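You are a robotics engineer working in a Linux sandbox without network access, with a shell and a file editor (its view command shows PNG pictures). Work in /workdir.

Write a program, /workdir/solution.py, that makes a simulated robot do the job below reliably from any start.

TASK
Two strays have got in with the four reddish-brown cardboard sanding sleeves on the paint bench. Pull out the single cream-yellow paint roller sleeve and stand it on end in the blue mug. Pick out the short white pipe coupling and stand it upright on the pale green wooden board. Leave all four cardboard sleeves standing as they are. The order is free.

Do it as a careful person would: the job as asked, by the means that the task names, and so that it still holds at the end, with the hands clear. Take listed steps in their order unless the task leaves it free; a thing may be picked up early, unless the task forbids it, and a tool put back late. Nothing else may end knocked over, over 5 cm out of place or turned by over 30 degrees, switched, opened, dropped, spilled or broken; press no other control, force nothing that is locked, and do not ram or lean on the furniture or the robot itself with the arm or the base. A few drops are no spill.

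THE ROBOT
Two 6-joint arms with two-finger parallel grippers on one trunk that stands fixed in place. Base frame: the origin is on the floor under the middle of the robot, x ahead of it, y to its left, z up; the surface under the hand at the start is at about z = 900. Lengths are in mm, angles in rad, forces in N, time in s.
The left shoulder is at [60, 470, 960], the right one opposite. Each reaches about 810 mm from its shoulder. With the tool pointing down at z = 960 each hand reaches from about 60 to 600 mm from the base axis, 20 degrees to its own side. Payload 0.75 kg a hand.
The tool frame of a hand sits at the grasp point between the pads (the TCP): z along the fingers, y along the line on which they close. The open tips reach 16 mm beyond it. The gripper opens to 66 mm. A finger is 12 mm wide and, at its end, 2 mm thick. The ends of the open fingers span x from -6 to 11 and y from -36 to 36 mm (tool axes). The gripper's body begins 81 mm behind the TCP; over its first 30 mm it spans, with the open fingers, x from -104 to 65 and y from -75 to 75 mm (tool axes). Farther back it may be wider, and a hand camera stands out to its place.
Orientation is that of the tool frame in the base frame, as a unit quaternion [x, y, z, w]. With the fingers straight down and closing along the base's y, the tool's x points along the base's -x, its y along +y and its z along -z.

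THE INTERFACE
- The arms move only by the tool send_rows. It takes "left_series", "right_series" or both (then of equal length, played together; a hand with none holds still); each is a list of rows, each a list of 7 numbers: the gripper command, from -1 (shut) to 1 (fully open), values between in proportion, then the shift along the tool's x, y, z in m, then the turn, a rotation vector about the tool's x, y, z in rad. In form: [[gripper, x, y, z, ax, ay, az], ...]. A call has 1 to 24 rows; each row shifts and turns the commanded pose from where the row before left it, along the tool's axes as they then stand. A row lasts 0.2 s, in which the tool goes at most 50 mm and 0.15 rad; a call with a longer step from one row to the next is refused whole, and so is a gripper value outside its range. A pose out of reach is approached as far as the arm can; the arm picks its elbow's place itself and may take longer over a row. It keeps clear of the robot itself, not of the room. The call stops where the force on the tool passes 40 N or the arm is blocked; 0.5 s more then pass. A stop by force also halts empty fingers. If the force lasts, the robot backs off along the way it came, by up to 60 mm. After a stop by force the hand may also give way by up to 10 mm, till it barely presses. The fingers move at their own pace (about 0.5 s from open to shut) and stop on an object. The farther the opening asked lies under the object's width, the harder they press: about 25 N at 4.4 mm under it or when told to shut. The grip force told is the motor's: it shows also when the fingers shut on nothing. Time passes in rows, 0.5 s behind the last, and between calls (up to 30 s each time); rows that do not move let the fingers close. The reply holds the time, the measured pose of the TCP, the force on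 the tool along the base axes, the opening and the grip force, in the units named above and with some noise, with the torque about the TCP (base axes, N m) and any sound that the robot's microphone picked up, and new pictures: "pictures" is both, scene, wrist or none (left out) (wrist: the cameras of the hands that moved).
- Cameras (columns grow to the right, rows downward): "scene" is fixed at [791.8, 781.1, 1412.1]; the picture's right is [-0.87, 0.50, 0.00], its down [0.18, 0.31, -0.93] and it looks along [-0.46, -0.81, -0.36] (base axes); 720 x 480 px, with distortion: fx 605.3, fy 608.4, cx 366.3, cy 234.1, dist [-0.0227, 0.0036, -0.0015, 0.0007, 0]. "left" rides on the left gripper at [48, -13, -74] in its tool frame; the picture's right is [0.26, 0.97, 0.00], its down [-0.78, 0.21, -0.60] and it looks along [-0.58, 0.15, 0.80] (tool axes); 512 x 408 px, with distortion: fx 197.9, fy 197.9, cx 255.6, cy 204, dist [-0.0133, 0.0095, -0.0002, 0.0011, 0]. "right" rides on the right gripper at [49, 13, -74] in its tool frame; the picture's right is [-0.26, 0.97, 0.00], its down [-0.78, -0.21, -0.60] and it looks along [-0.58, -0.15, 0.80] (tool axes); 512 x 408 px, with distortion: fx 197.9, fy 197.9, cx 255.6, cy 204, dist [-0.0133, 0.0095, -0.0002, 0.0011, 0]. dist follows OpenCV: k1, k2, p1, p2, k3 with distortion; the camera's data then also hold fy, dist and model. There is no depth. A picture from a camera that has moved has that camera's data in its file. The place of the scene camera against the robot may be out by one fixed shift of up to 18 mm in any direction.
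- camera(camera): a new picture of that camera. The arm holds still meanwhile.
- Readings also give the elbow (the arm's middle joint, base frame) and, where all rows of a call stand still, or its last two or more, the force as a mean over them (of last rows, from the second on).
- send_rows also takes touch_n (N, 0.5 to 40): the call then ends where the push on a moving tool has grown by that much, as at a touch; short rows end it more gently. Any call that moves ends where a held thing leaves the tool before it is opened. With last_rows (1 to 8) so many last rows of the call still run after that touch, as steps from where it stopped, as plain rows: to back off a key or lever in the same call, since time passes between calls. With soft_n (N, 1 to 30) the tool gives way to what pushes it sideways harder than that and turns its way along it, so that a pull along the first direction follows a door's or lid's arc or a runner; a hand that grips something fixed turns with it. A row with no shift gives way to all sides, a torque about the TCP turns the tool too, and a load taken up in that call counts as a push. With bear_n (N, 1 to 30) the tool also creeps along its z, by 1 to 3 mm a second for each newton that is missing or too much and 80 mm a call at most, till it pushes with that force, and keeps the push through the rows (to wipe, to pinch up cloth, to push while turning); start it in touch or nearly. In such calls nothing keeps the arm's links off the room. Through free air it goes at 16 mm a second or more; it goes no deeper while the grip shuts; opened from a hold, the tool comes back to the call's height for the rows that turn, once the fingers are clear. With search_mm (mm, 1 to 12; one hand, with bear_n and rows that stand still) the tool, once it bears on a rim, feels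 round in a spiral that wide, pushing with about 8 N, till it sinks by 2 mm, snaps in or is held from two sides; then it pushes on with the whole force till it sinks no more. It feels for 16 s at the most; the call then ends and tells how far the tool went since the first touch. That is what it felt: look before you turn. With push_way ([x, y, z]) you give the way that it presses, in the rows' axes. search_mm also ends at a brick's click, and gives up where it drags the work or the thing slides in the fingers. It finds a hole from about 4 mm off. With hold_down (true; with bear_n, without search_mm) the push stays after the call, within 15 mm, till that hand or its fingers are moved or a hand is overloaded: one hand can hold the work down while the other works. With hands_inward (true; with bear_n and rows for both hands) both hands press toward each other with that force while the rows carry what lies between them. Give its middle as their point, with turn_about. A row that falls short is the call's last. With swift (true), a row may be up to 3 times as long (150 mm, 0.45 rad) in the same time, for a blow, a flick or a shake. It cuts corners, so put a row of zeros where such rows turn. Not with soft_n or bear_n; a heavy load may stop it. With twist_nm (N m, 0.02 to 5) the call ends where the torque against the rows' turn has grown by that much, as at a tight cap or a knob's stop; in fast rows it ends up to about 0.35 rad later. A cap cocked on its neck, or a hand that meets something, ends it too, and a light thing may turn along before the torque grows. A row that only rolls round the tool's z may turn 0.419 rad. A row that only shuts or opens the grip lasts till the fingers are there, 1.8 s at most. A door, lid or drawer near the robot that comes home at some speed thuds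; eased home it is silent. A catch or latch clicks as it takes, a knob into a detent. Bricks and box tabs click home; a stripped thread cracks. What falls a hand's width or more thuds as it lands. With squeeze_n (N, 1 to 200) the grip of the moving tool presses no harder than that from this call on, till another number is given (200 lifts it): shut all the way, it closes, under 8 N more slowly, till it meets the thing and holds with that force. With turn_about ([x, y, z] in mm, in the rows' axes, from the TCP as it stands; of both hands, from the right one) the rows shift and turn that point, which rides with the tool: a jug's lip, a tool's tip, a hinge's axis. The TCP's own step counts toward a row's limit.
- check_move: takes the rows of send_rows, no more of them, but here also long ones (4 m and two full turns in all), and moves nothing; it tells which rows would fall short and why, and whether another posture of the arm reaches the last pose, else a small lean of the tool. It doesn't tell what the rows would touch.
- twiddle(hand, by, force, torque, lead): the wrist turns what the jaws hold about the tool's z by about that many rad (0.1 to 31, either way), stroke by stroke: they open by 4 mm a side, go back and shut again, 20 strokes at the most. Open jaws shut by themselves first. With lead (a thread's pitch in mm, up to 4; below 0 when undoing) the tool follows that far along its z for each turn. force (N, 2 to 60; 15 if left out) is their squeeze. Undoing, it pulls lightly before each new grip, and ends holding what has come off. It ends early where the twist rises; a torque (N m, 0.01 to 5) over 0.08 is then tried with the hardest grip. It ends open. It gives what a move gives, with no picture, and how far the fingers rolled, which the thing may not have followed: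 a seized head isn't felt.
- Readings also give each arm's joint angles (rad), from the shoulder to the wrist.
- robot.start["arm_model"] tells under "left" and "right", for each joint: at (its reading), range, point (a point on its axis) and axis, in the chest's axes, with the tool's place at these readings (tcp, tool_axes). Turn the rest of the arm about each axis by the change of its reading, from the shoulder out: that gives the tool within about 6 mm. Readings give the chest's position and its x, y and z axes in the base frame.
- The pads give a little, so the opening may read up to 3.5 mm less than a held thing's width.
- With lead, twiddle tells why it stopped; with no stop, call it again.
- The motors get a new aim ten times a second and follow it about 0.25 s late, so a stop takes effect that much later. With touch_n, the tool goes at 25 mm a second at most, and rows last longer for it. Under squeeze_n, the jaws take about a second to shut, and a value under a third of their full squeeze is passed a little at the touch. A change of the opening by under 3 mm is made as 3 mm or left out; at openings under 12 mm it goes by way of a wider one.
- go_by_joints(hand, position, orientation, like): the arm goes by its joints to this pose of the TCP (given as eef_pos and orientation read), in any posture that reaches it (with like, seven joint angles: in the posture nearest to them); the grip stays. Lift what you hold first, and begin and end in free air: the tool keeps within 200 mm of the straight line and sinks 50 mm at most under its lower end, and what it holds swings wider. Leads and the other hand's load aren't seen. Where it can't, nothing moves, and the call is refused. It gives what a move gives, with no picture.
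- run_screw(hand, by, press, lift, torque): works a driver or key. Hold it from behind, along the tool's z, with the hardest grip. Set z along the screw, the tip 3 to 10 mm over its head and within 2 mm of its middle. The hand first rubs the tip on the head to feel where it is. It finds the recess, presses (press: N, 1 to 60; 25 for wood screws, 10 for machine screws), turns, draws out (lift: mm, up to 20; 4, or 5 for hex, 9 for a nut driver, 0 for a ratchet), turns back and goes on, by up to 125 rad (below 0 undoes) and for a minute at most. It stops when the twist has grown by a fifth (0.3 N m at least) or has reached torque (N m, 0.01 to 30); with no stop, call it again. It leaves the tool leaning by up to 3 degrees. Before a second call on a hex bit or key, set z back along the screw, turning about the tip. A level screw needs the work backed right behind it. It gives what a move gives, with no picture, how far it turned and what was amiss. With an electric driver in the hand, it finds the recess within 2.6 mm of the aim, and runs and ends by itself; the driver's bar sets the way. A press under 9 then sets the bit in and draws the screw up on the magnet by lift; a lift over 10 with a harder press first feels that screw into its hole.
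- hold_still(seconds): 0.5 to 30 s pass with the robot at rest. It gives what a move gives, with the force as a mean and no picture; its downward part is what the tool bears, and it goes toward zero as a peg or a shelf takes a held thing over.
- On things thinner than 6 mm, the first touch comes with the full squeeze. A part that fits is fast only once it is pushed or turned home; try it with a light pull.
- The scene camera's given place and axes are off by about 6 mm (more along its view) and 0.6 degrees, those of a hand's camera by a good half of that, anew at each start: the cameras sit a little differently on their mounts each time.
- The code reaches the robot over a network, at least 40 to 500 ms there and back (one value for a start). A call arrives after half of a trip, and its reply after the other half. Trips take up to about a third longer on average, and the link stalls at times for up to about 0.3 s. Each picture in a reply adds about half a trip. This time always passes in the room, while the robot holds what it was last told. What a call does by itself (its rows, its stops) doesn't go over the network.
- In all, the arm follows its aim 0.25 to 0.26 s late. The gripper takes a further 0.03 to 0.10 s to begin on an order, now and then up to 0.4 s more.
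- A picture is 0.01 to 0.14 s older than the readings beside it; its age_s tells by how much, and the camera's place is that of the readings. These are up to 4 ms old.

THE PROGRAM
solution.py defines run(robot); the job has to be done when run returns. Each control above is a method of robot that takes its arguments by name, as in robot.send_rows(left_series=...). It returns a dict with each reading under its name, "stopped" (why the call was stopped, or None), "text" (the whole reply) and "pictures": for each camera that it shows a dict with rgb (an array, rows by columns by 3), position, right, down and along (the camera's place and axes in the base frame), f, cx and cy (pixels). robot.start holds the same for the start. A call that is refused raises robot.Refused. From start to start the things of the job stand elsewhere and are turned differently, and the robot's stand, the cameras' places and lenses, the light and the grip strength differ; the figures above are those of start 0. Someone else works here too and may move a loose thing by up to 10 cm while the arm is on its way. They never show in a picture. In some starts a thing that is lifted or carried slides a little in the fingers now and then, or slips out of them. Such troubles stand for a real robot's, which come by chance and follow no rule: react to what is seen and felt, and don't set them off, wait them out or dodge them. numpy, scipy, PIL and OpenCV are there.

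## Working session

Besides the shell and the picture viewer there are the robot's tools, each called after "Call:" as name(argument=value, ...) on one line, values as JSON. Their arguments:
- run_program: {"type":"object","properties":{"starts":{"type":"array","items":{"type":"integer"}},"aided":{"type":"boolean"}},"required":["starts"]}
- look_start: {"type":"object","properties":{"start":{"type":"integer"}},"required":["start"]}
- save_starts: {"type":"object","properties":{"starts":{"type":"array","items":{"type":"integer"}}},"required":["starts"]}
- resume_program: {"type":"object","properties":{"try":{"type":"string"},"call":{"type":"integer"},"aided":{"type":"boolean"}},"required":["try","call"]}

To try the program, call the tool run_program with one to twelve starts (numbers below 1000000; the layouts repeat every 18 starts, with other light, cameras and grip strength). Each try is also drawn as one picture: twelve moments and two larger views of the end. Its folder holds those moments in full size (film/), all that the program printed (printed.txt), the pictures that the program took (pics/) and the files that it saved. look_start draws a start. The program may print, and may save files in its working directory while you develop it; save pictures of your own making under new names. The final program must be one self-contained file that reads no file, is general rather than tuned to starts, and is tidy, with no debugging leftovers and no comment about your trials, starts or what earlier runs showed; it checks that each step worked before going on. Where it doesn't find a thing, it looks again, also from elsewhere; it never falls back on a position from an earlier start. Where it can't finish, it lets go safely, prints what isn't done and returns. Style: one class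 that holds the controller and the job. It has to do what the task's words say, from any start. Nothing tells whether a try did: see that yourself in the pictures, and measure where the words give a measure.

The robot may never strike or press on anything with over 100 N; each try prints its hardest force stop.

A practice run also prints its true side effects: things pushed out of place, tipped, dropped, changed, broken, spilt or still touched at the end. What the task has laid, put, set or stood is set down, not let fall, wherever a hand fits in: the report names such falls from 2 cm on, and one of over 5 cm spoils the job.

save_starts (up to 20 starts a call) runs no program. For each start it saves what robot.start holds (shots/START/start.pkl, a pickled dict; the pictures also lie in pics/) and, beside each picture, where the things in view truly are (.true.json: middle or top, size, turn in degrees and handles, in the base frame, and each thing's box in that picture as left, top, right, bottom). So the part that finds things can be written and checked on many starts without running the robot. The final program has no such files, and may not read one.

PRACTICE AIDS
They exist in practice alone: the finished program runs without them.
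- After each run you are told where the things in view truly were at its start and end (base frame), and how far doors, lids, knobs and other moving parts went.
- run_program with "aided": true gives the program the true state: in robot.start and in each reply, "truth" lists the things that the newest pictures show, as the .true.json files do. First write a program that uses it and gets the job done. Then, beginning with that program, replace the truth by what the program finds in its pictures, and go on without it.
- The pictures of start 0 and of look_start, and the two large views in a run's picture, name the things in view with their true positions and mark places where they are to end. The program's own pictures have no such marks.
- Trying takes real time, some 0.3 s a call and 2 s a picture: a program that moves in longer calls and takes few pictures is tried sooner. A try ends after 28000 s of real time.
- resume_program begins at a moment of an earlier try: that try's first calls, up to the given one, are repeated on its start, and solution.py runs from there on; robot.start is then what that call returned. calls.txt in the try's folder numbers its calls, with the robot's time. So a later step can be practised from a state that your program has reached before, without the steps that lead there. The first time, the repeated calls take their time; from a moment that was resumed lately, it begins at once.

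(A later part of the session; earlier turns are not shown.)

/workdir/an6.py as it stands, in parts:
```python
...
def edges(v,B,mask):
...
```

```bash
cd /workdir; cat > solution.py <<'E'
import numpy as np, pickle
from scipy.spatial.transform import Rotation as Ro
A,B,C=305.9,300.,199.8
def fk(S,q):
    R=Ro.from_euler('ZY',[q[0],q[1]+q[2]]);w=S+A*Ro.from_euler('ZY',q[:2]).apply([0,0,1])+B*R.apply([0,0,1])
    R=(R*Ro.from_euler('ZYZ',q[3:])).as_matrix();return w+C*R[:,2],R
def ik(S,p,R):
    w=p-C*R[:,2]-S;D=np.linalg.norm(w);q0=np.arctan2(w[1],w[0]);q2=np.arccos((D*D-A*A-B*B)/(2*A*B))
    q1=np.arctan2(np.hypot(*w[:2]),w[2])-np.arctan2(B*np.sin(q2),A+B*np.cos(q2))
    return np.r_[q0,q1,q2,Ro.from_matrix(Ro.from_euler('ZY',[q0,q1+q2]).as_matrix().T@R).as_euler('ZYZ')]
def run(robot):
    log=[]
    for h,s in(('right',-1),('left',1)):
        S=np.array([60,s*470,960.]);rd=lambda r:ik(S,np.array(r[h+'_eef_pos']),Ro.from_quat(r[h+'_orientation']).as_matrix())
        c=rd(robot.start)
        def go(q,step=.06):
            nonlocal c
            n=int(abs(q-c).max()/step)+1;rows=[];p0,R0=fk(S,c)
            for i in range(1,n+1):
                p,R=fk(S,c+(q-c)*i/n);rows.append([1,*(R0.T@(p-p0)/1000),*Ro.from_matrix(R0.T@R).as_rotvec()]);p0,R0=p,R
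            rows.append([1,0,0,0,0,0,0])
            for k in range(0,len(rows),24): r=robot.send_rows(**{h+'_series':[[float(x) for x in w] for w in rows[k:k+24]]})
            c=q.copy();log.append((h,c,rd(r),r[h+'_contact_force'],r['stopped']))
        for rad,tilt in((350,0),(520,.3),(680,.8)):
            az=-s*.45;q=ik(S,S+[rad*np.cos(az),rad*np.sin(az),130],Ro.from_euler('ZY',[az,np.pi-tilt]).as_matrix())
            go(q)
            d=np.array([1,-2.5,2,1,1,1])*.006
            for k in [-5,-4,-3,-2,-1,0,1,2,3,4,3,2,1,0,-1,-2,-3,-4]: go(q+k*d)
        go(ik(S,S+[220,0,220],np.diag([-1.,1,-1])))
    pickle.dump(log,open('log.pkl','wb'))
E
```

```text
(no output)
```

Call:
run_program(starts=[7,21], aided=true)

```text
start 7: the program ran to its end; ended at 141 s after 116 calls; force stops 2, the hardest at 40 N; side effects: none; picture: runs/006_start7/film.png
truly, at the start (base frame, mm): small roller sleeve middle [631.0, -145.0, 950.0], turned 27.0 degrees; mug middle [560.0, -354.0, 947.0], turned -70.0 degrees; drain coupling middle [667.0, 49.0, 922.0], turned 121.0 degrees; old painted drawer front middle [529.0, 218.0, 909.0], turned 174.0 degrees; sanding sleeve middle [732.0, -138.0, 950.0], turned -13.0 degrees; sanding sleeve middle [717.0, -43.0, 950.0], turned -134.0 degrees; sanding sleeve middle [870.0, -75.0, 950.0], turned -119.0 degrees; sanding sleeve middle [768.0, 93.0, 950.0], turned 13.0 degrees; primed drawer front middle [556.0, 500.0, 909.0], turned -88.0 degrees; sanding pad middle [498.0, -520.0, 914.0], turned -80.0 degrees; grout sponge middle [478.0, 780.0, 916.0]
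truly, at the end (base frame, mm): small roller sleeve middle [631.0, -145.0, 950.0], turned 27.0 degrees; mug middle [560.0, -354.0, 947.0], turned -70.0 degrees; drain coupling middle [667.0, 49.0, 922.0], turned 121.0 degrees; old painted drawer front middle [529.0, 218.0, 909.0], turned 174.0 degrees; sanding sleeve middle [732.0, -138.0, 950.0], turned -13.0 degrees; sanding sleeve middle [717.0, -43.0, 950.0], turned -134.0 degrees; sanding sleeve middle [870.0, -75.0, 950.0], turned -119.0 degrees; sanding sleeve middle [768.0, 93.0, 950.0], turned 13.0 degrees; sanding pad middle [498.0, -520.0, 914.0], turned -80.0 degrees; primed drawer front middle [556.0, 500.0, 909.0], turned -88.0 degrees; grout sponge middle [478.0, 780.0, 916.0]
truly, parts that move: finishing drawer slides from 0 (shut) to 340 (open) mm: 0 at the start, 0 to 0 on the way, 0 at the end; masking drawer slides from 0 (shut) to 340 (open) mm: 0 at the start, 0 to 0 on the way, 0 at the end; water spray bottle trigger turns from 0 (shut) to 20 (open) degrees: -0 at the start, -0 to -0 on the way, -0 at the end

start 21: the program ran to its end; ended at 135 s after 116 calls; force stops 1, the hardest at 40 N; side effects: none; picture: runs/006_start21/film.png
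truly, at the start (base frame, mm): small roller sleeve middle [551.0, -110.0, 950.0], turned -32.0 degrees; mug middle [633.0, -266.0, 947.0], turned -120.0 degrees; drain coupling middle [640.0, 22.0, 922.0], turned 58.0 degrees; old painted drawer front middle [493.0, 237.0, 909.0], turned 34.0 degrees; sanding sleeve middle [706.0, -107.0, 950.0], turned 12.0 degrees; sanding sleeve middle [731.0, -23.0, 950.0], turned 91.0 degrees; sanding sleeve middle [816.0, -60.0, 950.0], turned 180.0 degrees; sanding sleeve middle [780.0, 169.0, 950.0], turned -19.0 degrees; primed drawer front middle [544.0, 550.0, 909.0], turned -88.0 degrees; sanding pad middle [448.0, -470.0, 914.0], turned -80.0 degrees
truly, at the end (base frame, mm): small roller sleeve middle [551.0, -110.0, 950.0], turned -32.0 degrees; mug middle [633.0, -266.0, 947.0], turned -120.0 degrees; drain coupling middle [640.0, 22.0, 922.0], turned 58.0 degrees; old painted drawer front middle [493.0, 237.0, 909.0], turned 34.0 degrees; sanding sleeve middle [706.0, -107.0, 950.0], turned 12.0 degrees; sanding sleeve middle [731.0, -23.0, 950.0], turned 91.0 degrees; sanding sleeve middle [816.0, -60.0, 950.0], turned 180.0 degrees; sanding sleeve middle [780.0, 169.0, 950.0], turned -19.0 degrees; sanding pad middle [448.0, -470.0, 914.0], turned -80.0 degrees; primed drawer front middle [544.0, 550.0, 909.0], turned -88.0 degrees
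truly, parts that move: finishing drawer slides from 0 (shut) to 340 (open) mm: 0 at the start, 0 to 0 on the way, 0 at the end; water spray bottle trigger turns from 0 (shut) to 20 (open) degrees: -0 at the start, -0 to -0 on the way, -0 at the end; masking drawer slides from 0 (shut) to 340 (open) mm: 0 at the start, 0 to 0 on the way, 0 at the end
```

```bash
cd /workdir; cat > an8.py <<'E'
import pickle,numpy as np
np.set_printoptions(suppress=True,linewidth=220,precision=0)
for d in('006_start7','006_start21'):
    L=pickle.load(open(f'runs/{d}/log.pkl','rb'))
    for i,l in enumerate(L):
        if l[4]:print('stop',i,l[4],l[3])
    for b in (0,19,38,58,77,96):
        S=L[b:b+19];lag=np.array([(l[1]-l[2])*1e3 for l in S]);F=np.array([l[3] for l in S])
        print(d,b,S[0][0],np.round(S[0][2],2).tolist(),'up',lag[7:11].mean(0),'dn',lag[15:19].mean(0),'width',lag[7:11].mean(0)-lag[15:19].mean(0),'F',np.linalg.norm(F[7:11].mean(0)).round(),np.linalg.norm(F[15:19].mean(0)).round())
        if b in(19,38) and d=='006_start7':print(lag[:,:3].T.round()); print(np.linalg.norm(F,axis=1).round())
E
python3 an8.py
```

```text
stop 43 stopped in row 2 (right hand): the force on the tool passed its limit at 40 N (the readings are from after the stop); the commanded pose is now the measured one [-23.8, -11.8, -10.5]
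stop 46 stopped in row 2 (right hand): the force on the tool passed its limit at 40 N (the readings are from after the stop); the commanded pose is now the measured one [9.1, 4.8, 4.5]
006_start7 0 right [0.46, 0.17, 1.3, -0.01, 1.68, 0.0] up [ -8. -28.   4.  15.   3.  -3.] dn [-11.   3. -13.   9.  -3.  -8.] width [  3. -31.  17.   6.   6.   5.] F 18.0 17.0
006_start7 19 right [0.46, 0.58, 0.78, -0.02, 1.5, 0.01] up [ -4. -39.  -6.  17.   4.   0.] dn [ -9.   0. -15.   8.  -4.  -2.] width [  5. -39.   9.   9.   8.   3.] F 16.0 27.0
[[-10.  -8.  -2.  -7.  -3.  -3.  -7.  -4.  -7.  -2.  -4.  -6. -11.  -7.  -8. -10. -10.  -6.  -9.]
 [ -1.   2. -12. -29. -43. -41. -35. -45. -40. -39. -31. -15.   1.  -2.   1.   2.   3.  -2.  -1.]
 [-15. -19.  -8.   2.   2.   1. -12.  -2.  -5.  -3. -16. -24. -29. -12. -15. -15. -18. -11. -16.]]
[26. 27. 17. 22. 30. 16. 31. 12. 30. 28.  9. 14. 22. 25. 26. 25. 26. 27. 28.]
006_start7 38 right [0.45, 0.99, 0.26, -0.01, 1.11, -0.0] up [  1. -86.  -0.  23.   1.  10.] dn [ -1. -68.   7.  18. -11.  10.] width [  2. -18.  -8.   5.  12.  -0.] F 21.0 33.0
[[  -3.   -7.   -2.    1.   -1.   -2.   -0.   -0.    1.    2.    2.   -0.    0.   -2.   -2.   -1.   -0.   -2.    1.]
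 [ -14.  -16.  -36.  -46.  -45.  -36.  -53.  -68.  -74.  -95. -107.  -91.  -76.  -65.  -58.  -66.  -65.  -63.  -80.]
 [  10.   18.   13.   14.   -5.  -21.   -7.    2.   -7.    4.    1.    9.   10.   -1.   -3.    0.   -3.   -3.   34.]]
[11. 31. 25.  7. 13. 29.  9. 31. 11. 32. 11. 22.  3. 36.  5. 36. 29. 34. 32.]
006_start7 58 left [-0.45, 0.16, 1.32, -0.0, 1.67, -0.0] up [  1. -26.   8.   2.   2.   1.] dn [  1.   2.  -3.  -6. -11.   1.] width [ -0. -27.  11.   8.  13.  -0.] F 16.0 15.0
006_start7 77 left [-0.45, 0.58, 0.77, 0.0, 1.5, 0.0] up [  1. -37.   9.   3.  -2.   1.] dn [ -3.  -2.   2.  -5. -12.  -1.] width [  4. -35.   7.   7.  10.   3.] F 23.0 20.0
006_start7 96 left [-0.45, 1.0, 0.23, 0.0, 1.13, -0.0] up [  1. -56.  28.   3. -17.   2.] dn [ -0. -26.  41.  -7. -27.  -1.] width [  2. -29. -13.  10.  10.   3.] F 27.0 13.0
stop 48 stopped in row 2 (right hand): the force on the tool passed its limit at 40 N (the readings are from after the stop); the commanded pose is now the measured one [-30.5, -15.7, -12.4]
006_start21 0 right [0.46, 0.17, 1.31, -0.01, 1.67, 0.01] up [ -5. -32.   4.  16.   4.  -7.] dn [ -9.   2. -16.  10.  -1.  -7.] width [  4. -33.  20.   6.   5.   0.] F 18.0 17.0
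006_start21 19 right [0.45, 0.58, 0.79, -0.01, 1.49, 0.0] up [ -6. -43.   4.  20.   1.  -4.] dn [ -8.  -1. -19.  12.  -1.  -5.] width [  2. -42.  24.   8.   3.   1.] F 25.0 26.0
006_start21 38 right [0.45, 0.98, 0.28, -0.02, 1.1, 0.0] up [ -2. -43.  -9.  20.   0.   1.] dn [ -0. -48.  12.  16.  -4.   4.] width [ -2.   4. -21.   4.   5.  -3.] F 9.0 21.0
006_start21 58 left [-0.45, 0.17, 1.31, 0.0, 1.67, -0.01] up [  6. -24.   5.  -1.   3.   4.] dn [ 2.  3. -7. -8. -7.  2.] width [  5. -27.  12.   7.  10.   2.] F 14.0 12.0
006_start21 77 left [-0.46, 0.58, 0.78, 0.01, 1.49, -0.01] up [  7. -33.   0.  -2.   3.   5.] dn [  1.  -3.   1.  -9. -14.   2.] width [  7. -30.  -1.   7.  17.   3.] F 23.0 20.0
006_start21 96 left [-0.46, 0.97, 0.29, 0.01, 1.1, -0.01] up [  5. -45.   2.  -2.  -3.   1.] dn [  0. -14.  21.  -7. -27.  -1.] width [  5. -31. -20.   5.  24.   1.] F 32.0 16.0
```

```bash
cd /workdir; python3 -c "
import pickle,numpy as np
for d,n in(('005_start0','small roller sleeve'),('005_start4','mug')):
    L=pickle.load(open(f'runs/{d}/log.pkl','rb'))
    for h,p,R,r in L[:9]:
        print(d,r['time_s'],r['right_eef_pos'],[t['centre'] for t in r['truth'] if t['name']==n])
"
```

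```text
005_start0 0.0 [272.7, -226.7, 1182.6] [[451.0, -154.0, 950.0]]
005_start0 1.0 [272.8, -226.6, 1182.5] [[451.0, -154.0, 950.0]]
005_start0 3.5 [302.3, -470.7, 1169.8] [[451.0, -154.0, 950.0]]
005_start0 6.5 [307.4, -147.5, 1167.3] [[451.0, -154.0, 950.0]]
005_start0 8.7 [477.3, -203.7, 1084.5] [[451.0, -154.0, 950.0]]
005_start0 11.0 [289.0, -195.4, 1060.4] [[400.0, -165.0, 950.0]]
005_start0 12.8 [399.9, -247.5, 1128.1] [[400.0, -165.0, 950.0]]
005_start0 14.6 [453.7, -181.4, 1101.0] [[400.0, -165.0, 950.0]]
005_start0 17.2 [426.7, -128.6, 1076.9] [[400.0, -165.0, 950.0]]
005_start4 0.0 [251.7, -145.0, 1181.8] [[395.0, -248.0, 947.0]]
005_start4 1.0 [251.7, -145.0, 1181.8] [[395.0, -248.0, 947.0]]
005_start4 4.0 [301.2, -473.3, 1168.3] [[395.0, -248.0, 947.0]]
005_start4 6.7 [289.6, -201.3, 1110.9] [[395.0, -248.0, 947.0]]
005_start4 8.5 [399.9, -204.1, 1167.6] [[395.0, -248.0, 947.0]]
005_start4 10.5 [380.7, -132.5, 1081.7] [[395.0, -248.0, 947.0]]
005_start4 12.2 [381.3, -113.8, 1137.8] [[395.0, -248.0, 947.0]]
005_start4 13.8 [282.6, -148.0, 1107.0] [[395.0, -248.0, 947.0]]
005_start4 15.8 [425.3, -203.4, 1049.4] [[432.0, -291.0, 948.0]]
```

```bash
cd /workdir; ls; cat solution.py; cat lib.py
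```

```text
an1.py
an2.py
an3.py
an4.py
an5.py
an6.py
an7.py
an8.py
err.pkl
finger.pkl
kin.py
lib.py
pics
runs
shots
solution.py
start0
tab.py
import numpy as np, pickle
from scipy.spatial.transform import Rotation as Ro
A,B,C=305.9,300.,199.8
def fk(S,q):
    R=Ro.from_euler('ZY',[q[0],q[1]+q[2]]);w=S+A*Ro.from_euler('ZY',q[:2]).apply([0,0,1])+B*R.apply([0,0,1])
    R=(R*Ro.from_euler('ZYZ',q[3:])).as_matrix();return w+C*R[:,2],R
def ik(S,p,R):
    w=p-C*R[:,2]-S;D=np.linalg.norm(w);q0=np.arctan2(w[1],w[0]);q2=np.arccos((D*D-A*A-B*B)/(2*A*B))
    q1=np.arctan2(np.hypot(*w[:2]),w[2])-np.arctan2(B*np.sin(q2),A+B*np.cos(q2))
    return np.r_[q0,q1,q2,Ro.from_matrix(Ro.from_euler('ZY',[q0,q1+q2]).as_matrix().T@R).as_euler('ZYZ')]
def run(robot):
    log=[]
    for h,s in(('right',-1),('left',1)):
        S=np.array([60,s*470,960.]);rd=lambda r:ik(S,np.array(r[h+'_eef_pos']),Ro.from_quat(r[h+'_orientation']).as_matrix())
        c=rd(robot.start)
        def go(q,step=.06):
            nonlocal c
            n=int(abs(q-c).max()/step)+1;rows=[];p0,R0=fk(S,c)
            for i in range(1,n+1):
                p,R=fk(S,c+(q-c)*i/n);rows.append([1,*(R0.T@(p-p0)/1000),*Ro.from_matrix(R0.T@R).as_rotvec()]);p0,R0=p,R
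            rows.append([1,0,0,0,0,0,0])
            for k in range(0,len(rows),24): r=robot.send_rows(**{h+'_series':[[float(x) for x in w] for w in rows[k:k+24]]})
            c=q.copy();log.append((h,c,rd(r),r[h+'_contact_force'],r['stopped']))
        for rad,tilt in((350,0),(520,.3),(680,.8)):
            az=-s*.45;q=ik(S,S+[rad*np.cos(az),rad*np.sin(az),130],Ro.from_euler('ZY',[az,np.pi-tilt]).as_matrix())
            go(q)
            d=np.array([1,-2.5,2,1,1,1])*.006
            for k in [-5,-4,-3,-2,-1,0,1,2,3,4,3,2,1,0,-1,-2,-3,-4]: go(q+k*d)
        go(ik(S,S+[220,0,220],np.diag([-1.,1,-1])))
    pickle.dump(log,open('log.pkl','wb'))
import cv2, numpy as np
from types import SimpleNamespace as NS
from kin import *
def band(x,lo,hi,soft): return np.clip(np.minimum(x-lo,hi-x)/soft+.5,0,1)
def unit(v): return v/np.maximum(np.linalg.norm(v,axis=-1,keepdims=True),1e-9)
def project(view,P):
    X=(P-view.eye)@view.axes
    z=np.maximum(X[...,2],5.);x,y=X[...,0]/z,X[...,1]/z
    k1,k2,p1,p2,k3=view.dist;r2=np.minimum(x*x+y*y,4);s=1+r2*(k1+r2*(k2+r2*k3))
    return np.stack([x*s+2*p1*x*y+p2*(r2+2*x*x),y*s+p1*(r2+2*y*y)+2*p2*x*y],-1)*view.focal+view.mid
def sample(img,uv):
    f=uv.reshape(-1,2).astype(np.float32);n=len(f);f=np.pad(f,((0,-n%1024),(0,0))).reshape(-1,1024,2)
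    o=cv2.remap(img,f,None,cv2.INTER_LINEAR,borderMode=cv2.BORDER_REPLICATE)
    return o.reshape(-1,*img.shape[2:])[:n].reshape(*uv.shape[:-1],*img.shape[2:])
def framed(view,uv,m=4): return np.all((uv>m)&(uv<view.size-1-m),-1)
def make_view(c):
    v=NS(eye=np.array(c['position']),axes=Ro.from_matrix(np.array([c['right'],c['down'],c['along']]).T).as_matrix(),dist=c['dist'],focal=np.array([c['f'],c['fy']]),mid=np.array([c['cx'],c['cy']]),size=np.array(c['rgb'].shape[1::-1]),rgb=c['rgb'])
    rgb=c['rgb'].astype(np.float32)
    im=np.log(cv2.GaussianBlur(rgb,(0,0),1.1)+4)
    F=np.dstack([im[...,0]-im[...,1],im[...,2]-im[...,1],im[...,1]])
    g=np.mgrid[380:850:10,-450:400:10,900:901].reshape(3,-1).T;uv=project(v,g);f=sample(F,uv[framed(v,uv)]);d=f[:,0]-f[:,1]
    f=f[(f[:,2]>4.3)&(d>0.08)&(d<.4)&(f[:,0]>-.02)];ref=np.median(f,0) if len(f)>30 else np.array([.06,-.15,5])
    u,w,l=np.moveaxis(F-ref.astype(np.float32),2,0)
    v.like={'sleeve':band(u,.25,1.5,.1)*band(w,-.4,.25,.1),'mug':band(w,.4,2,.1)*band(u,-2,-.22,.1),
    'roller':band(u,-.15,-.04,.03)*band(w+u,-.17,.03,.04)*band(l,-.7,2,.2),'coupling':band(u,-.17,-.03,.03)*band(w,.09,.3,.05)*band(l,-.6,2,.2),'board':band(u,-.4,-.145,.04)*band(w,-.2,.11,.04)*band(l,-1.1,2,.2),'finger':band(l,-9,-.5,.3)}
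    y=cv2.cvtColor(cv2.GaussianBlur(rgb,(0,0),.6),cv2.COLOR_RGB2YCrCb)
    v.tone=y*np.array([1,2.5,2.5],np.float32)
    return v
SH={'roller':[28,13.2,100],'coupling':[26,21,45],'mug':[39,38.2,95],'sleeve':[28,25.5,100]}
OUT,DARK,BRIGHT=0,1,2
def tube_edges(kind,c,R,eye,n=48):
    r,b,h=SH[kind];a=R[:,2];t=np.arange(n)*2*np.pi/n
    rad=np.outer(np.cos(t),R[:,0])+np.outer(np.sin(t),R[:,1]);tan=np.cross(a,rad);o=[]
    def add(P,T,O,s,tag): o.append((P,np.broadcast_to(T,P.shape),np.broadcast_to(O,P.shape),np.full(len(P),s),np.full(len(P),tag)))
    for e in(1,-1):
        end=c+e*h/2*a;P=end+(r-3*(kind=='mug'))*rad;side=np.sum((eye-P)*rad,1)>0;face=e*a@(eye-end)>0
        if kind!='mug' or e<0: m=side!=face;add(P[m],tan[m],rad[m],OUT,1 if e>0 else 2)
        if face and kind=='mug': add(end+b*rad,tan,rad,BRIGHT,3)
        elif face and kind!='sleeve':
            add(P[side],tan[side],rad[side],BRIGHT,4);add((end+b*rad)[::2],tan[::2],rad[::2],DARK,3)
    d=eye-c;d=d-a*(a@d);D=np.linalg.norm(d)
    if D>r+2:
        d/=D
        for s in(1,-1):
            nn=d*r/D+s*np.cross(a,d)*np.sqrt(1-(r/D)**2);z=np.linspace(-h/2+4,h/2-4,int(h/6))
            add(c+r*nn+np.outer(z,a),a,nn,OUT,0)
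    return [np.concatenate(x) for x in zip(*o)]
def board_edges(c,R,eye):
    half=np.array([120,80,9.]);o=[]
    for i in(0,1):
        for s in(1,-1):
            n=s*R[:,i];t=R[:,1-i];mid=c+n*half[i];side=n@(eye-mid)>0
            P=mid+R[:,2]*(-9 if side else 9)+np.outer(np.linspace(-.9,.9,14)*half[1-i],t)
            o.append((P,np.broadcast_to(t,P.shape),np.broadcast_to(n,P.shape),np.full(14,OUT),np.full(14,2 if side else 1)))
    return [np.concatenate(x) for x in zip(*o)]
def blocked(eye,P,c,R,r,h):
    o=(eye-c)@R;d=(P-eye)@R;A=np.sum(d[...,:2]**2,-1)+1e-9;B=d[...,:2]@o[:2];disc=B*B-A*(o[:2]@o[:2]-r*r);q=np.sqrt(np.maximum(disc,0))
    z1,z2=(-h/2-o[2])/(d[...,2]+1e-9),(h/2-o[2])/(d[...,2]+1e-9)
    lo=np.maximum(np.maximum((-B-q)/A,np.minimum(z1,z2)),0);hi=np.minimum(np.minimum((-B+q)/A,np.maximum(z1,z2)),1)
    return (disc>0)&(lo<hi)
def normals(view,P,T,O):
    uv=project(view,P);t=project(view,P+T*.5)-uv;n=unit(t[...,::-1]*[1,-1])
    return uv,n*np.sign(np.sum(n*(project(view,P+O*.5)-uv),-1,keepdims=True))
def find_edges(view,kind,uv,n,sort,reach):
    s=np.arange(-reach-3,reach+3.5);q=uv[:,None]+s[None,:,None]*n[:,None];t=n[:,None,::-1]*[1,-1]
    tone=sum(sample(view.tone,q+k*t) for k in(-1.3,0,1.3))/3;g=(tone[:,2:]-tone[:,:-2])/2
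    like=sample(view.like[kind],q);ins,outs=like[:,:-4],like[:,4:]
    strength=np.where(sort[:,None]==OUT,np.linalg.norm(g,axis=2),np.where(sort[:,None]==DARK,g[...,0],-g[...,0]))
    gate=np.where(sort[:,None]==OUT,np.clip(ins-.7*outs,0,1),1 if kind in('mug',) else ins if kind=='finger' else np.where(sort[:,None]==DARK,np.maximum(outs,like[:,2:-2]),ins)*.8+.2)
    m=strength[:,1:-1];peak=(m>=strength[:,:-2])&(m>strength[:,2:])
    score=np.where(peak,np.sqrt(np.maximum(m,0))*gate,0)*np.exp(-.5*(s[2:-2]/(reach+.5))**2)
    k=score.argmax(1);i=np.arange(len(k));a,b,c=(strength[i,k+j] for j in range(3))
    return s[2:-2][k]+.5*(a-c)/np.minimum(a-2*b+c,-1e-6),(score[i,k]>.7)&(b>2.5),b
def pull(view,P,n):
    X=(P-view.eye)@view.axes;m=n*view.focal/X[:,2:]
    return np.c_[m,-np.sum(m*X[:,:2],1)/X[:,2]]@view.axes.T
```

```bash
cd /workdir; cat kin.py; cat an6.py; cat an7.py; cat tab.py
```

```text
import numpy as np
from scipy.spatial.transform import Rotation as Ro
def rot(v): return Ro.from_rotvec(v).as_matrix()
def rv(R): return Ro.from_matrix(R).as_rotvec()
IDX=[0,1,3,4,5,6]
class Kin:
    def __init__(s,start,h):
        m=start['arm_model'][h]; c=np.array([0,0,960.])
        s.at=np.array(m['at'])[IDX]; s.pt=np.array(m['point'])[IDX]+c; s.ax=np.array(m['axis'])[IDX]; s.ax/=np.linalg.norm(s.ax,axis=1)[:,None]
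        s.tcp=np.array(m['tcp'])+c; s.R=Ro.from_matrix(np.array(m['tool_axes']).T).as_matrix()
    def fk(s,q,full=False):
        R=np.eye(3);t=np.zeros(3);A=[];P=[]
        for j in range(6):
            A.append(R@s.ax[j]);P.append(R@s.pt[j]+t)
            Rj=rot(s.ax[j]*(q[j]-s.at[j])); t=t+R@(s.pt[j]-Rj@s.pt[j]); R=R@Rj
        p=R@s.tcp+t; A=np.array(A);P=np.array(P)
        if full: return p,R@s.R,A,P
        return p,R@s.R
    def jac(s,q):
        p,R,A,P=s.fk(q,True); return np.vstack([np.cross(A,p-P).T,A.T])
    def ik(s,p,R,q):
        q=q.copy()
        for i in range(30):
            p0,R0=s.fk(q); e=np.r_[p-p0,rv(R@R0.T)]
            d=np.linalg.solve(s.jac(q),e); q+=d/max(1,abs(d).max()/0.3)
            if abs(d).max()<1e-7: break
        return q
def read(r,h):
    return np.array(r[h+'_eef_pos']),Ro.from_quat(r[h+'_orientation']).as_matrix(),np.array(r[h+'_joint angles'])[IDX]
import pickle,sys
from lib import *
np.set_printoptions(suppress=True,linewidth=200,precision=1)
M,X=pickle.load(open('finger.pkl','rb'))
NAMES={'small roller sleeve':'roller','mug':'mug','drain coupling':'coupling','sanding sleeve':'sleeve','old painted drawer front':'board'}
HULL=np.array([[8.3,2.7,16.3],[7.8,0,16.3],[-1.5,0,16.3],[-1.5,2.7,16.3],[-27,7,-55],[-27,32,-55],[19,25,-35],[19,5,-35],[33,7,-52],[33,32,-52],[30,7,-68],[30,32,-68],[-27,7,-80],[-27,32,-80]])
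def fmask(v,p,R,w):
    m=np.zeros(v.size[::-1],np.uint8)
    for s in(1,-1):
        U=project(v,p+((HULL+[0,w/2,0])*[1,s,1])@R.T)
        cv2.fillConvexPoly(m,cv2.convexHull(np.round(U).astype(np.int32)),1)
    return cv2.dilate(m,np.ones((9,9),np.uint8))
def edges(v,B,mask):
    o=[]
    for i,(k,c,R) in enumerate(B):
        P,T,O,S,tag=board_edges(c,R,v.eye) if k=='board' else tube_edges(k,c,R,v.eye)
        uv,n=normals(v,P,T,O);ok=framed(v,uv,6)&((P-v.eye)@v.axes[:,2]>20)&(sample(mask,uv)==0)
        for j,(k2,c2,R2) in enumerate(B):
            if j!=i and k2!='board': ok&=~blocked(v.eye,P,c2,R2,SH[k2][0]+3,SH[k2][2]+6)
        if ok.sum(): o.append((k,P[ok],uv[ok],n[ok],S[ok],tag[ok],O[ok]))
    return o
OUTS={};RES={}
for d in sys.argv[1:]:
  log=pickle.load(open(f'runs/{d}/log.pkl','rb'));st=log[0][3];TT={}
  for t in st['truth']:
      if t['name']=='sanding sleeve':TT[len(TT)]=t
  x={h:np.zeros(6) for h in('left','right')}
  for idx,(h,pc,Rc,r) in enumerate(log):
    for t in r.get('truth',[]):
        if t['name'] in NAMES and t['name']!='sanding sleeve': TT[t['name']]=t
    if h not in r['pictures']: continue
    B=[(NAMES[t['name']],np.array(t['centre'])+[0,0,.5 if t['name'] in('mug','drain coupling') else 0]-(t['name']=='mug')*19*rot([0,0,np.radians(t['yaw'])])[:,0],rot([0,0,np.radians(t['yaw'])])) for t in TT.values()]
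    v=make_view(r['pictures'][h]);p,R,q=read(r,h);m=X[d+h]
    e0=R.T@(v.eye-p)+m[:3];a0=rot(m[3:])@R.T@v.axes
    def setcam(x):
        Rt=rot(x[3:])@R;v.eye=p+x[:3]+Rt@e0;v.axes=Rt@a0
    setcam(np.zeros(6));mask=fmask(v,p,R,r[h+'_width'])
    y=x[h].copy();setcam(y);E=edges(v,B,mask);best=(-1e9,)
    for roll in np.radians(np.arange(-6,6.1,1.5)):
        S=np.mgrid[-24:25:2,-24:25:2].reshape(2,-1).T;sc=0
        for k,P,uv,n,s,tag,O in E:
            uv=uv[s==OUT];n=n[s==OUT];dd=uv-v.mid;U=(uv+roll*dd[:,::-1]*[-1,1])[None]+S[:,None]*(1+(dd/v.focal)**2)
            if len(uv): sc=sc+(sample(v.like[k],U-3*n)-sample(v.like[k],U+3*n)).sum(1)
        if sc.max()>best[0]:best=(sc.max(),roll,S[sc.argmax()])
    w_=v.axes@np.array([best[2][1]/198,-best[2][0]/198,-best[1]]);y[3:]+=w_;y[:3]+=np.cross(w_,p-v.eye)
    for it in range(12):
        setcam(y);H=np.diag(np.array([20,20,20,.1,.1,.1])**-2.);b=-H@y;rr=[];E=edges(v,B,mask);keep=[]
        for k,P,uv,n,s,tag,O in E:
            off,ok,stg=find_edges(v,k,uv,n,s,7 if it<4 else 4 if it<7 else 2)
            g=pull(v,P,n);J=-np.c_[g,np.cross(P-p-y[:3],g)];w=ok/(1+(off/(3 if it<4 else .8))**2)/.6**2*(.3 if k=='board' else 1)
            H+=J.T@(J*w[:,None]);b+=J.T@(w*off);rr+=list(off[ok]);keep.append((k,tag,off,ok,np.c_[np.sum(g*O,1),g[:,2],g[:,2]*0+1,P[:,2]],np.linalg.norm(P-v.eye,axis=1)))
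        y+=np.linalg.solve(H,b)
    n=sum(len(e[1]) for e in E);sd=np.sqrt(np.diag(np.linalg.inv(H)));good=(np.abs(rr)<1).sum()/n
    print(d[4:],idx,h[0],y*[1,1,1,57.3,57.3,57.3],'sd',sd*[1,1,1,57.3,57.3,57.3],n,round(good,2),np.median(np.abs(rr)).round(2)) if good<.6 else 0
    if good>.6:
        x[h]=y;OUTS.setdefault(d+h,[]).append((q,p,R,y,np.linalg.inv(H),Kin(st,h),r[h+'_contact_force']))
        for k,tag,off,ok,gg,D in keep:
            for t in set(tag): mm=(tag==t)&ok&(D<330);RES.setdefault((k,int(t)),[]).extend(np.c_[off[mm],gg[mm]])
from scipy.optimize import least_squares
for k in sorted(RES):
    A=np.array(RES[k]);F=A[:,1:3] if k[1] else np.c_[A[:,1],A[:,1]*(A[:,4]-950)/50]
    x=least_squares(lambda x:F@x-A[:,0],[0,0],loss='cauchy',f_scale=.3);print(k,len(A),'dr,dz(or taper)',x.x.round(2).tolist(),'mad',np.median(abs(x.fun)).round(2))
pickle.dump(OUTS,open('err.pkl','wb'))
import pickle
from lib import *
np.set_printoptions(suppress=True,linewidth=200,precision=1)
O=pickle.load(open('err.pkl','rb'));U=np.array([1,1,1,57.3,57.3,57.3])
def tool(q,p,R,k): B=np.zeros((6,6));B[:3,:3]=R;B[3:,3:]=R;return B
def joints(q,p,R,k): return k.jac(q)
def sag(q,p,R,k):
    p,R,A,P=k.fk(q,True);J=k.jac(q);m=[(P[2]*.5+P[1]*.5,.8,1),(P[3],.9,2),(P[4],.5,3),(P[4]*.5+p*.5,.8,5)]
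    tau=np.array([sum(A[j]@np.cross(c-P[j],[0,0,-9.81e-3*w]) for c,w,l in m if l>=j) for j in range(6)])
    return (J*tau)[:,[1,2,4]]
def base(q,p,R,k): return np.eye(6)[:,:3]
def turns(q,p,R,k): J=k.jac(q);J[:3]=0;return J
def sagt(q,p,R,k): J=sag(q,p,R,k);J[:3]=0;return J
MODELS={'turns+tool':[(tool,[2]*3+[.003]*3),(turns,[.03]*6)],'turns+tool+joints':[(tool,[2]*3+[.003]*3),(turns,[.01]*3+[.05]*3),(joints,[.004]*6)],'turns+tool+joints+sag':[(tool,[2]*3+[.003]*3),(turns,[.01]*3+[.05]*3),(joints,[.004]*6),(sag,[.002]*3),(sagt,[.01]*3)],'tool':[(tool,[3]*3+[.06]*3)],'tool+base':[(tool,[3]*3+[.06]*3),(base,[3]*3)],'tool+joints':[(tool,[3]*3+[.06]*3),(joints,[.005]*6)],'tool+joints+sag':[(tool,[3]*3+[.06]*3),(joints,[.005]*6),(sag,[.003]*3)]}
for name,mod in MODELS.items():
    print(name);allr=[]
    for key,L in O.items():
        sig=np.concatenate([s for f,s in mod]);H=np.diag(sig**-2.);b=0;Bs=[]
        for q,p,R,y,C,k,F in L:
            B=np.hstack([f(q,p,R,k) for f,s in mod]);W=np.linalg.inv(C*2+np.diag([.5]*3+[.002]*3)**2);H=H+B.T@W@B;b=b+B.T@W@y;Bs.append(B)
        x=np.linalg.solve(H,b);r=np.array([l[3]-B@x for l,B in zip(L,Bs)])*U;allr+=list(r)
        if name=='turns+tool+joints':print('  ',key[4:],len(L),'tool',x[:6]*U,'joints mrad',x[6:12]*1e3,'sag',x[12:]*1e3,'res',np.round(r.std(0)*10)/10)
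    print('  rms',np.sqrt(np.mean(np.square(allr),0)).round(2).tolist())
import pickle,json,sys
import numpy as np
for i in map(int,sys.argv[1:]):
    s=pickle.load(open(f'shots/{i}/start.pkl','rb'))
    print('---',i,'L',s['left_eef_pos'],'R',s['right_eef_pos'],'cam',s['pictures']['scene']['position'],s['pictures']['scene']['f'], s['pictures']['right']['f'])
    seen=[];out={}
    for c in ['scene','left','right']:
        for th in json.load(open(f'shots/{i}/pics/000_{c}.true.json'))['things']:
            k=(th['name'],tuple(th['centre']))
            if k not in seen:
                seen.append(k); out.setdefault(th['name'],[]).append([int(x) for x in th['centre']]+([th.get('yaw')] if th['name'] in('mug','old painted drawer front') else []))
    print('  ',{k[:12]:v for k,v in out.items() if k not in('sanding pad','paint brush')})
```

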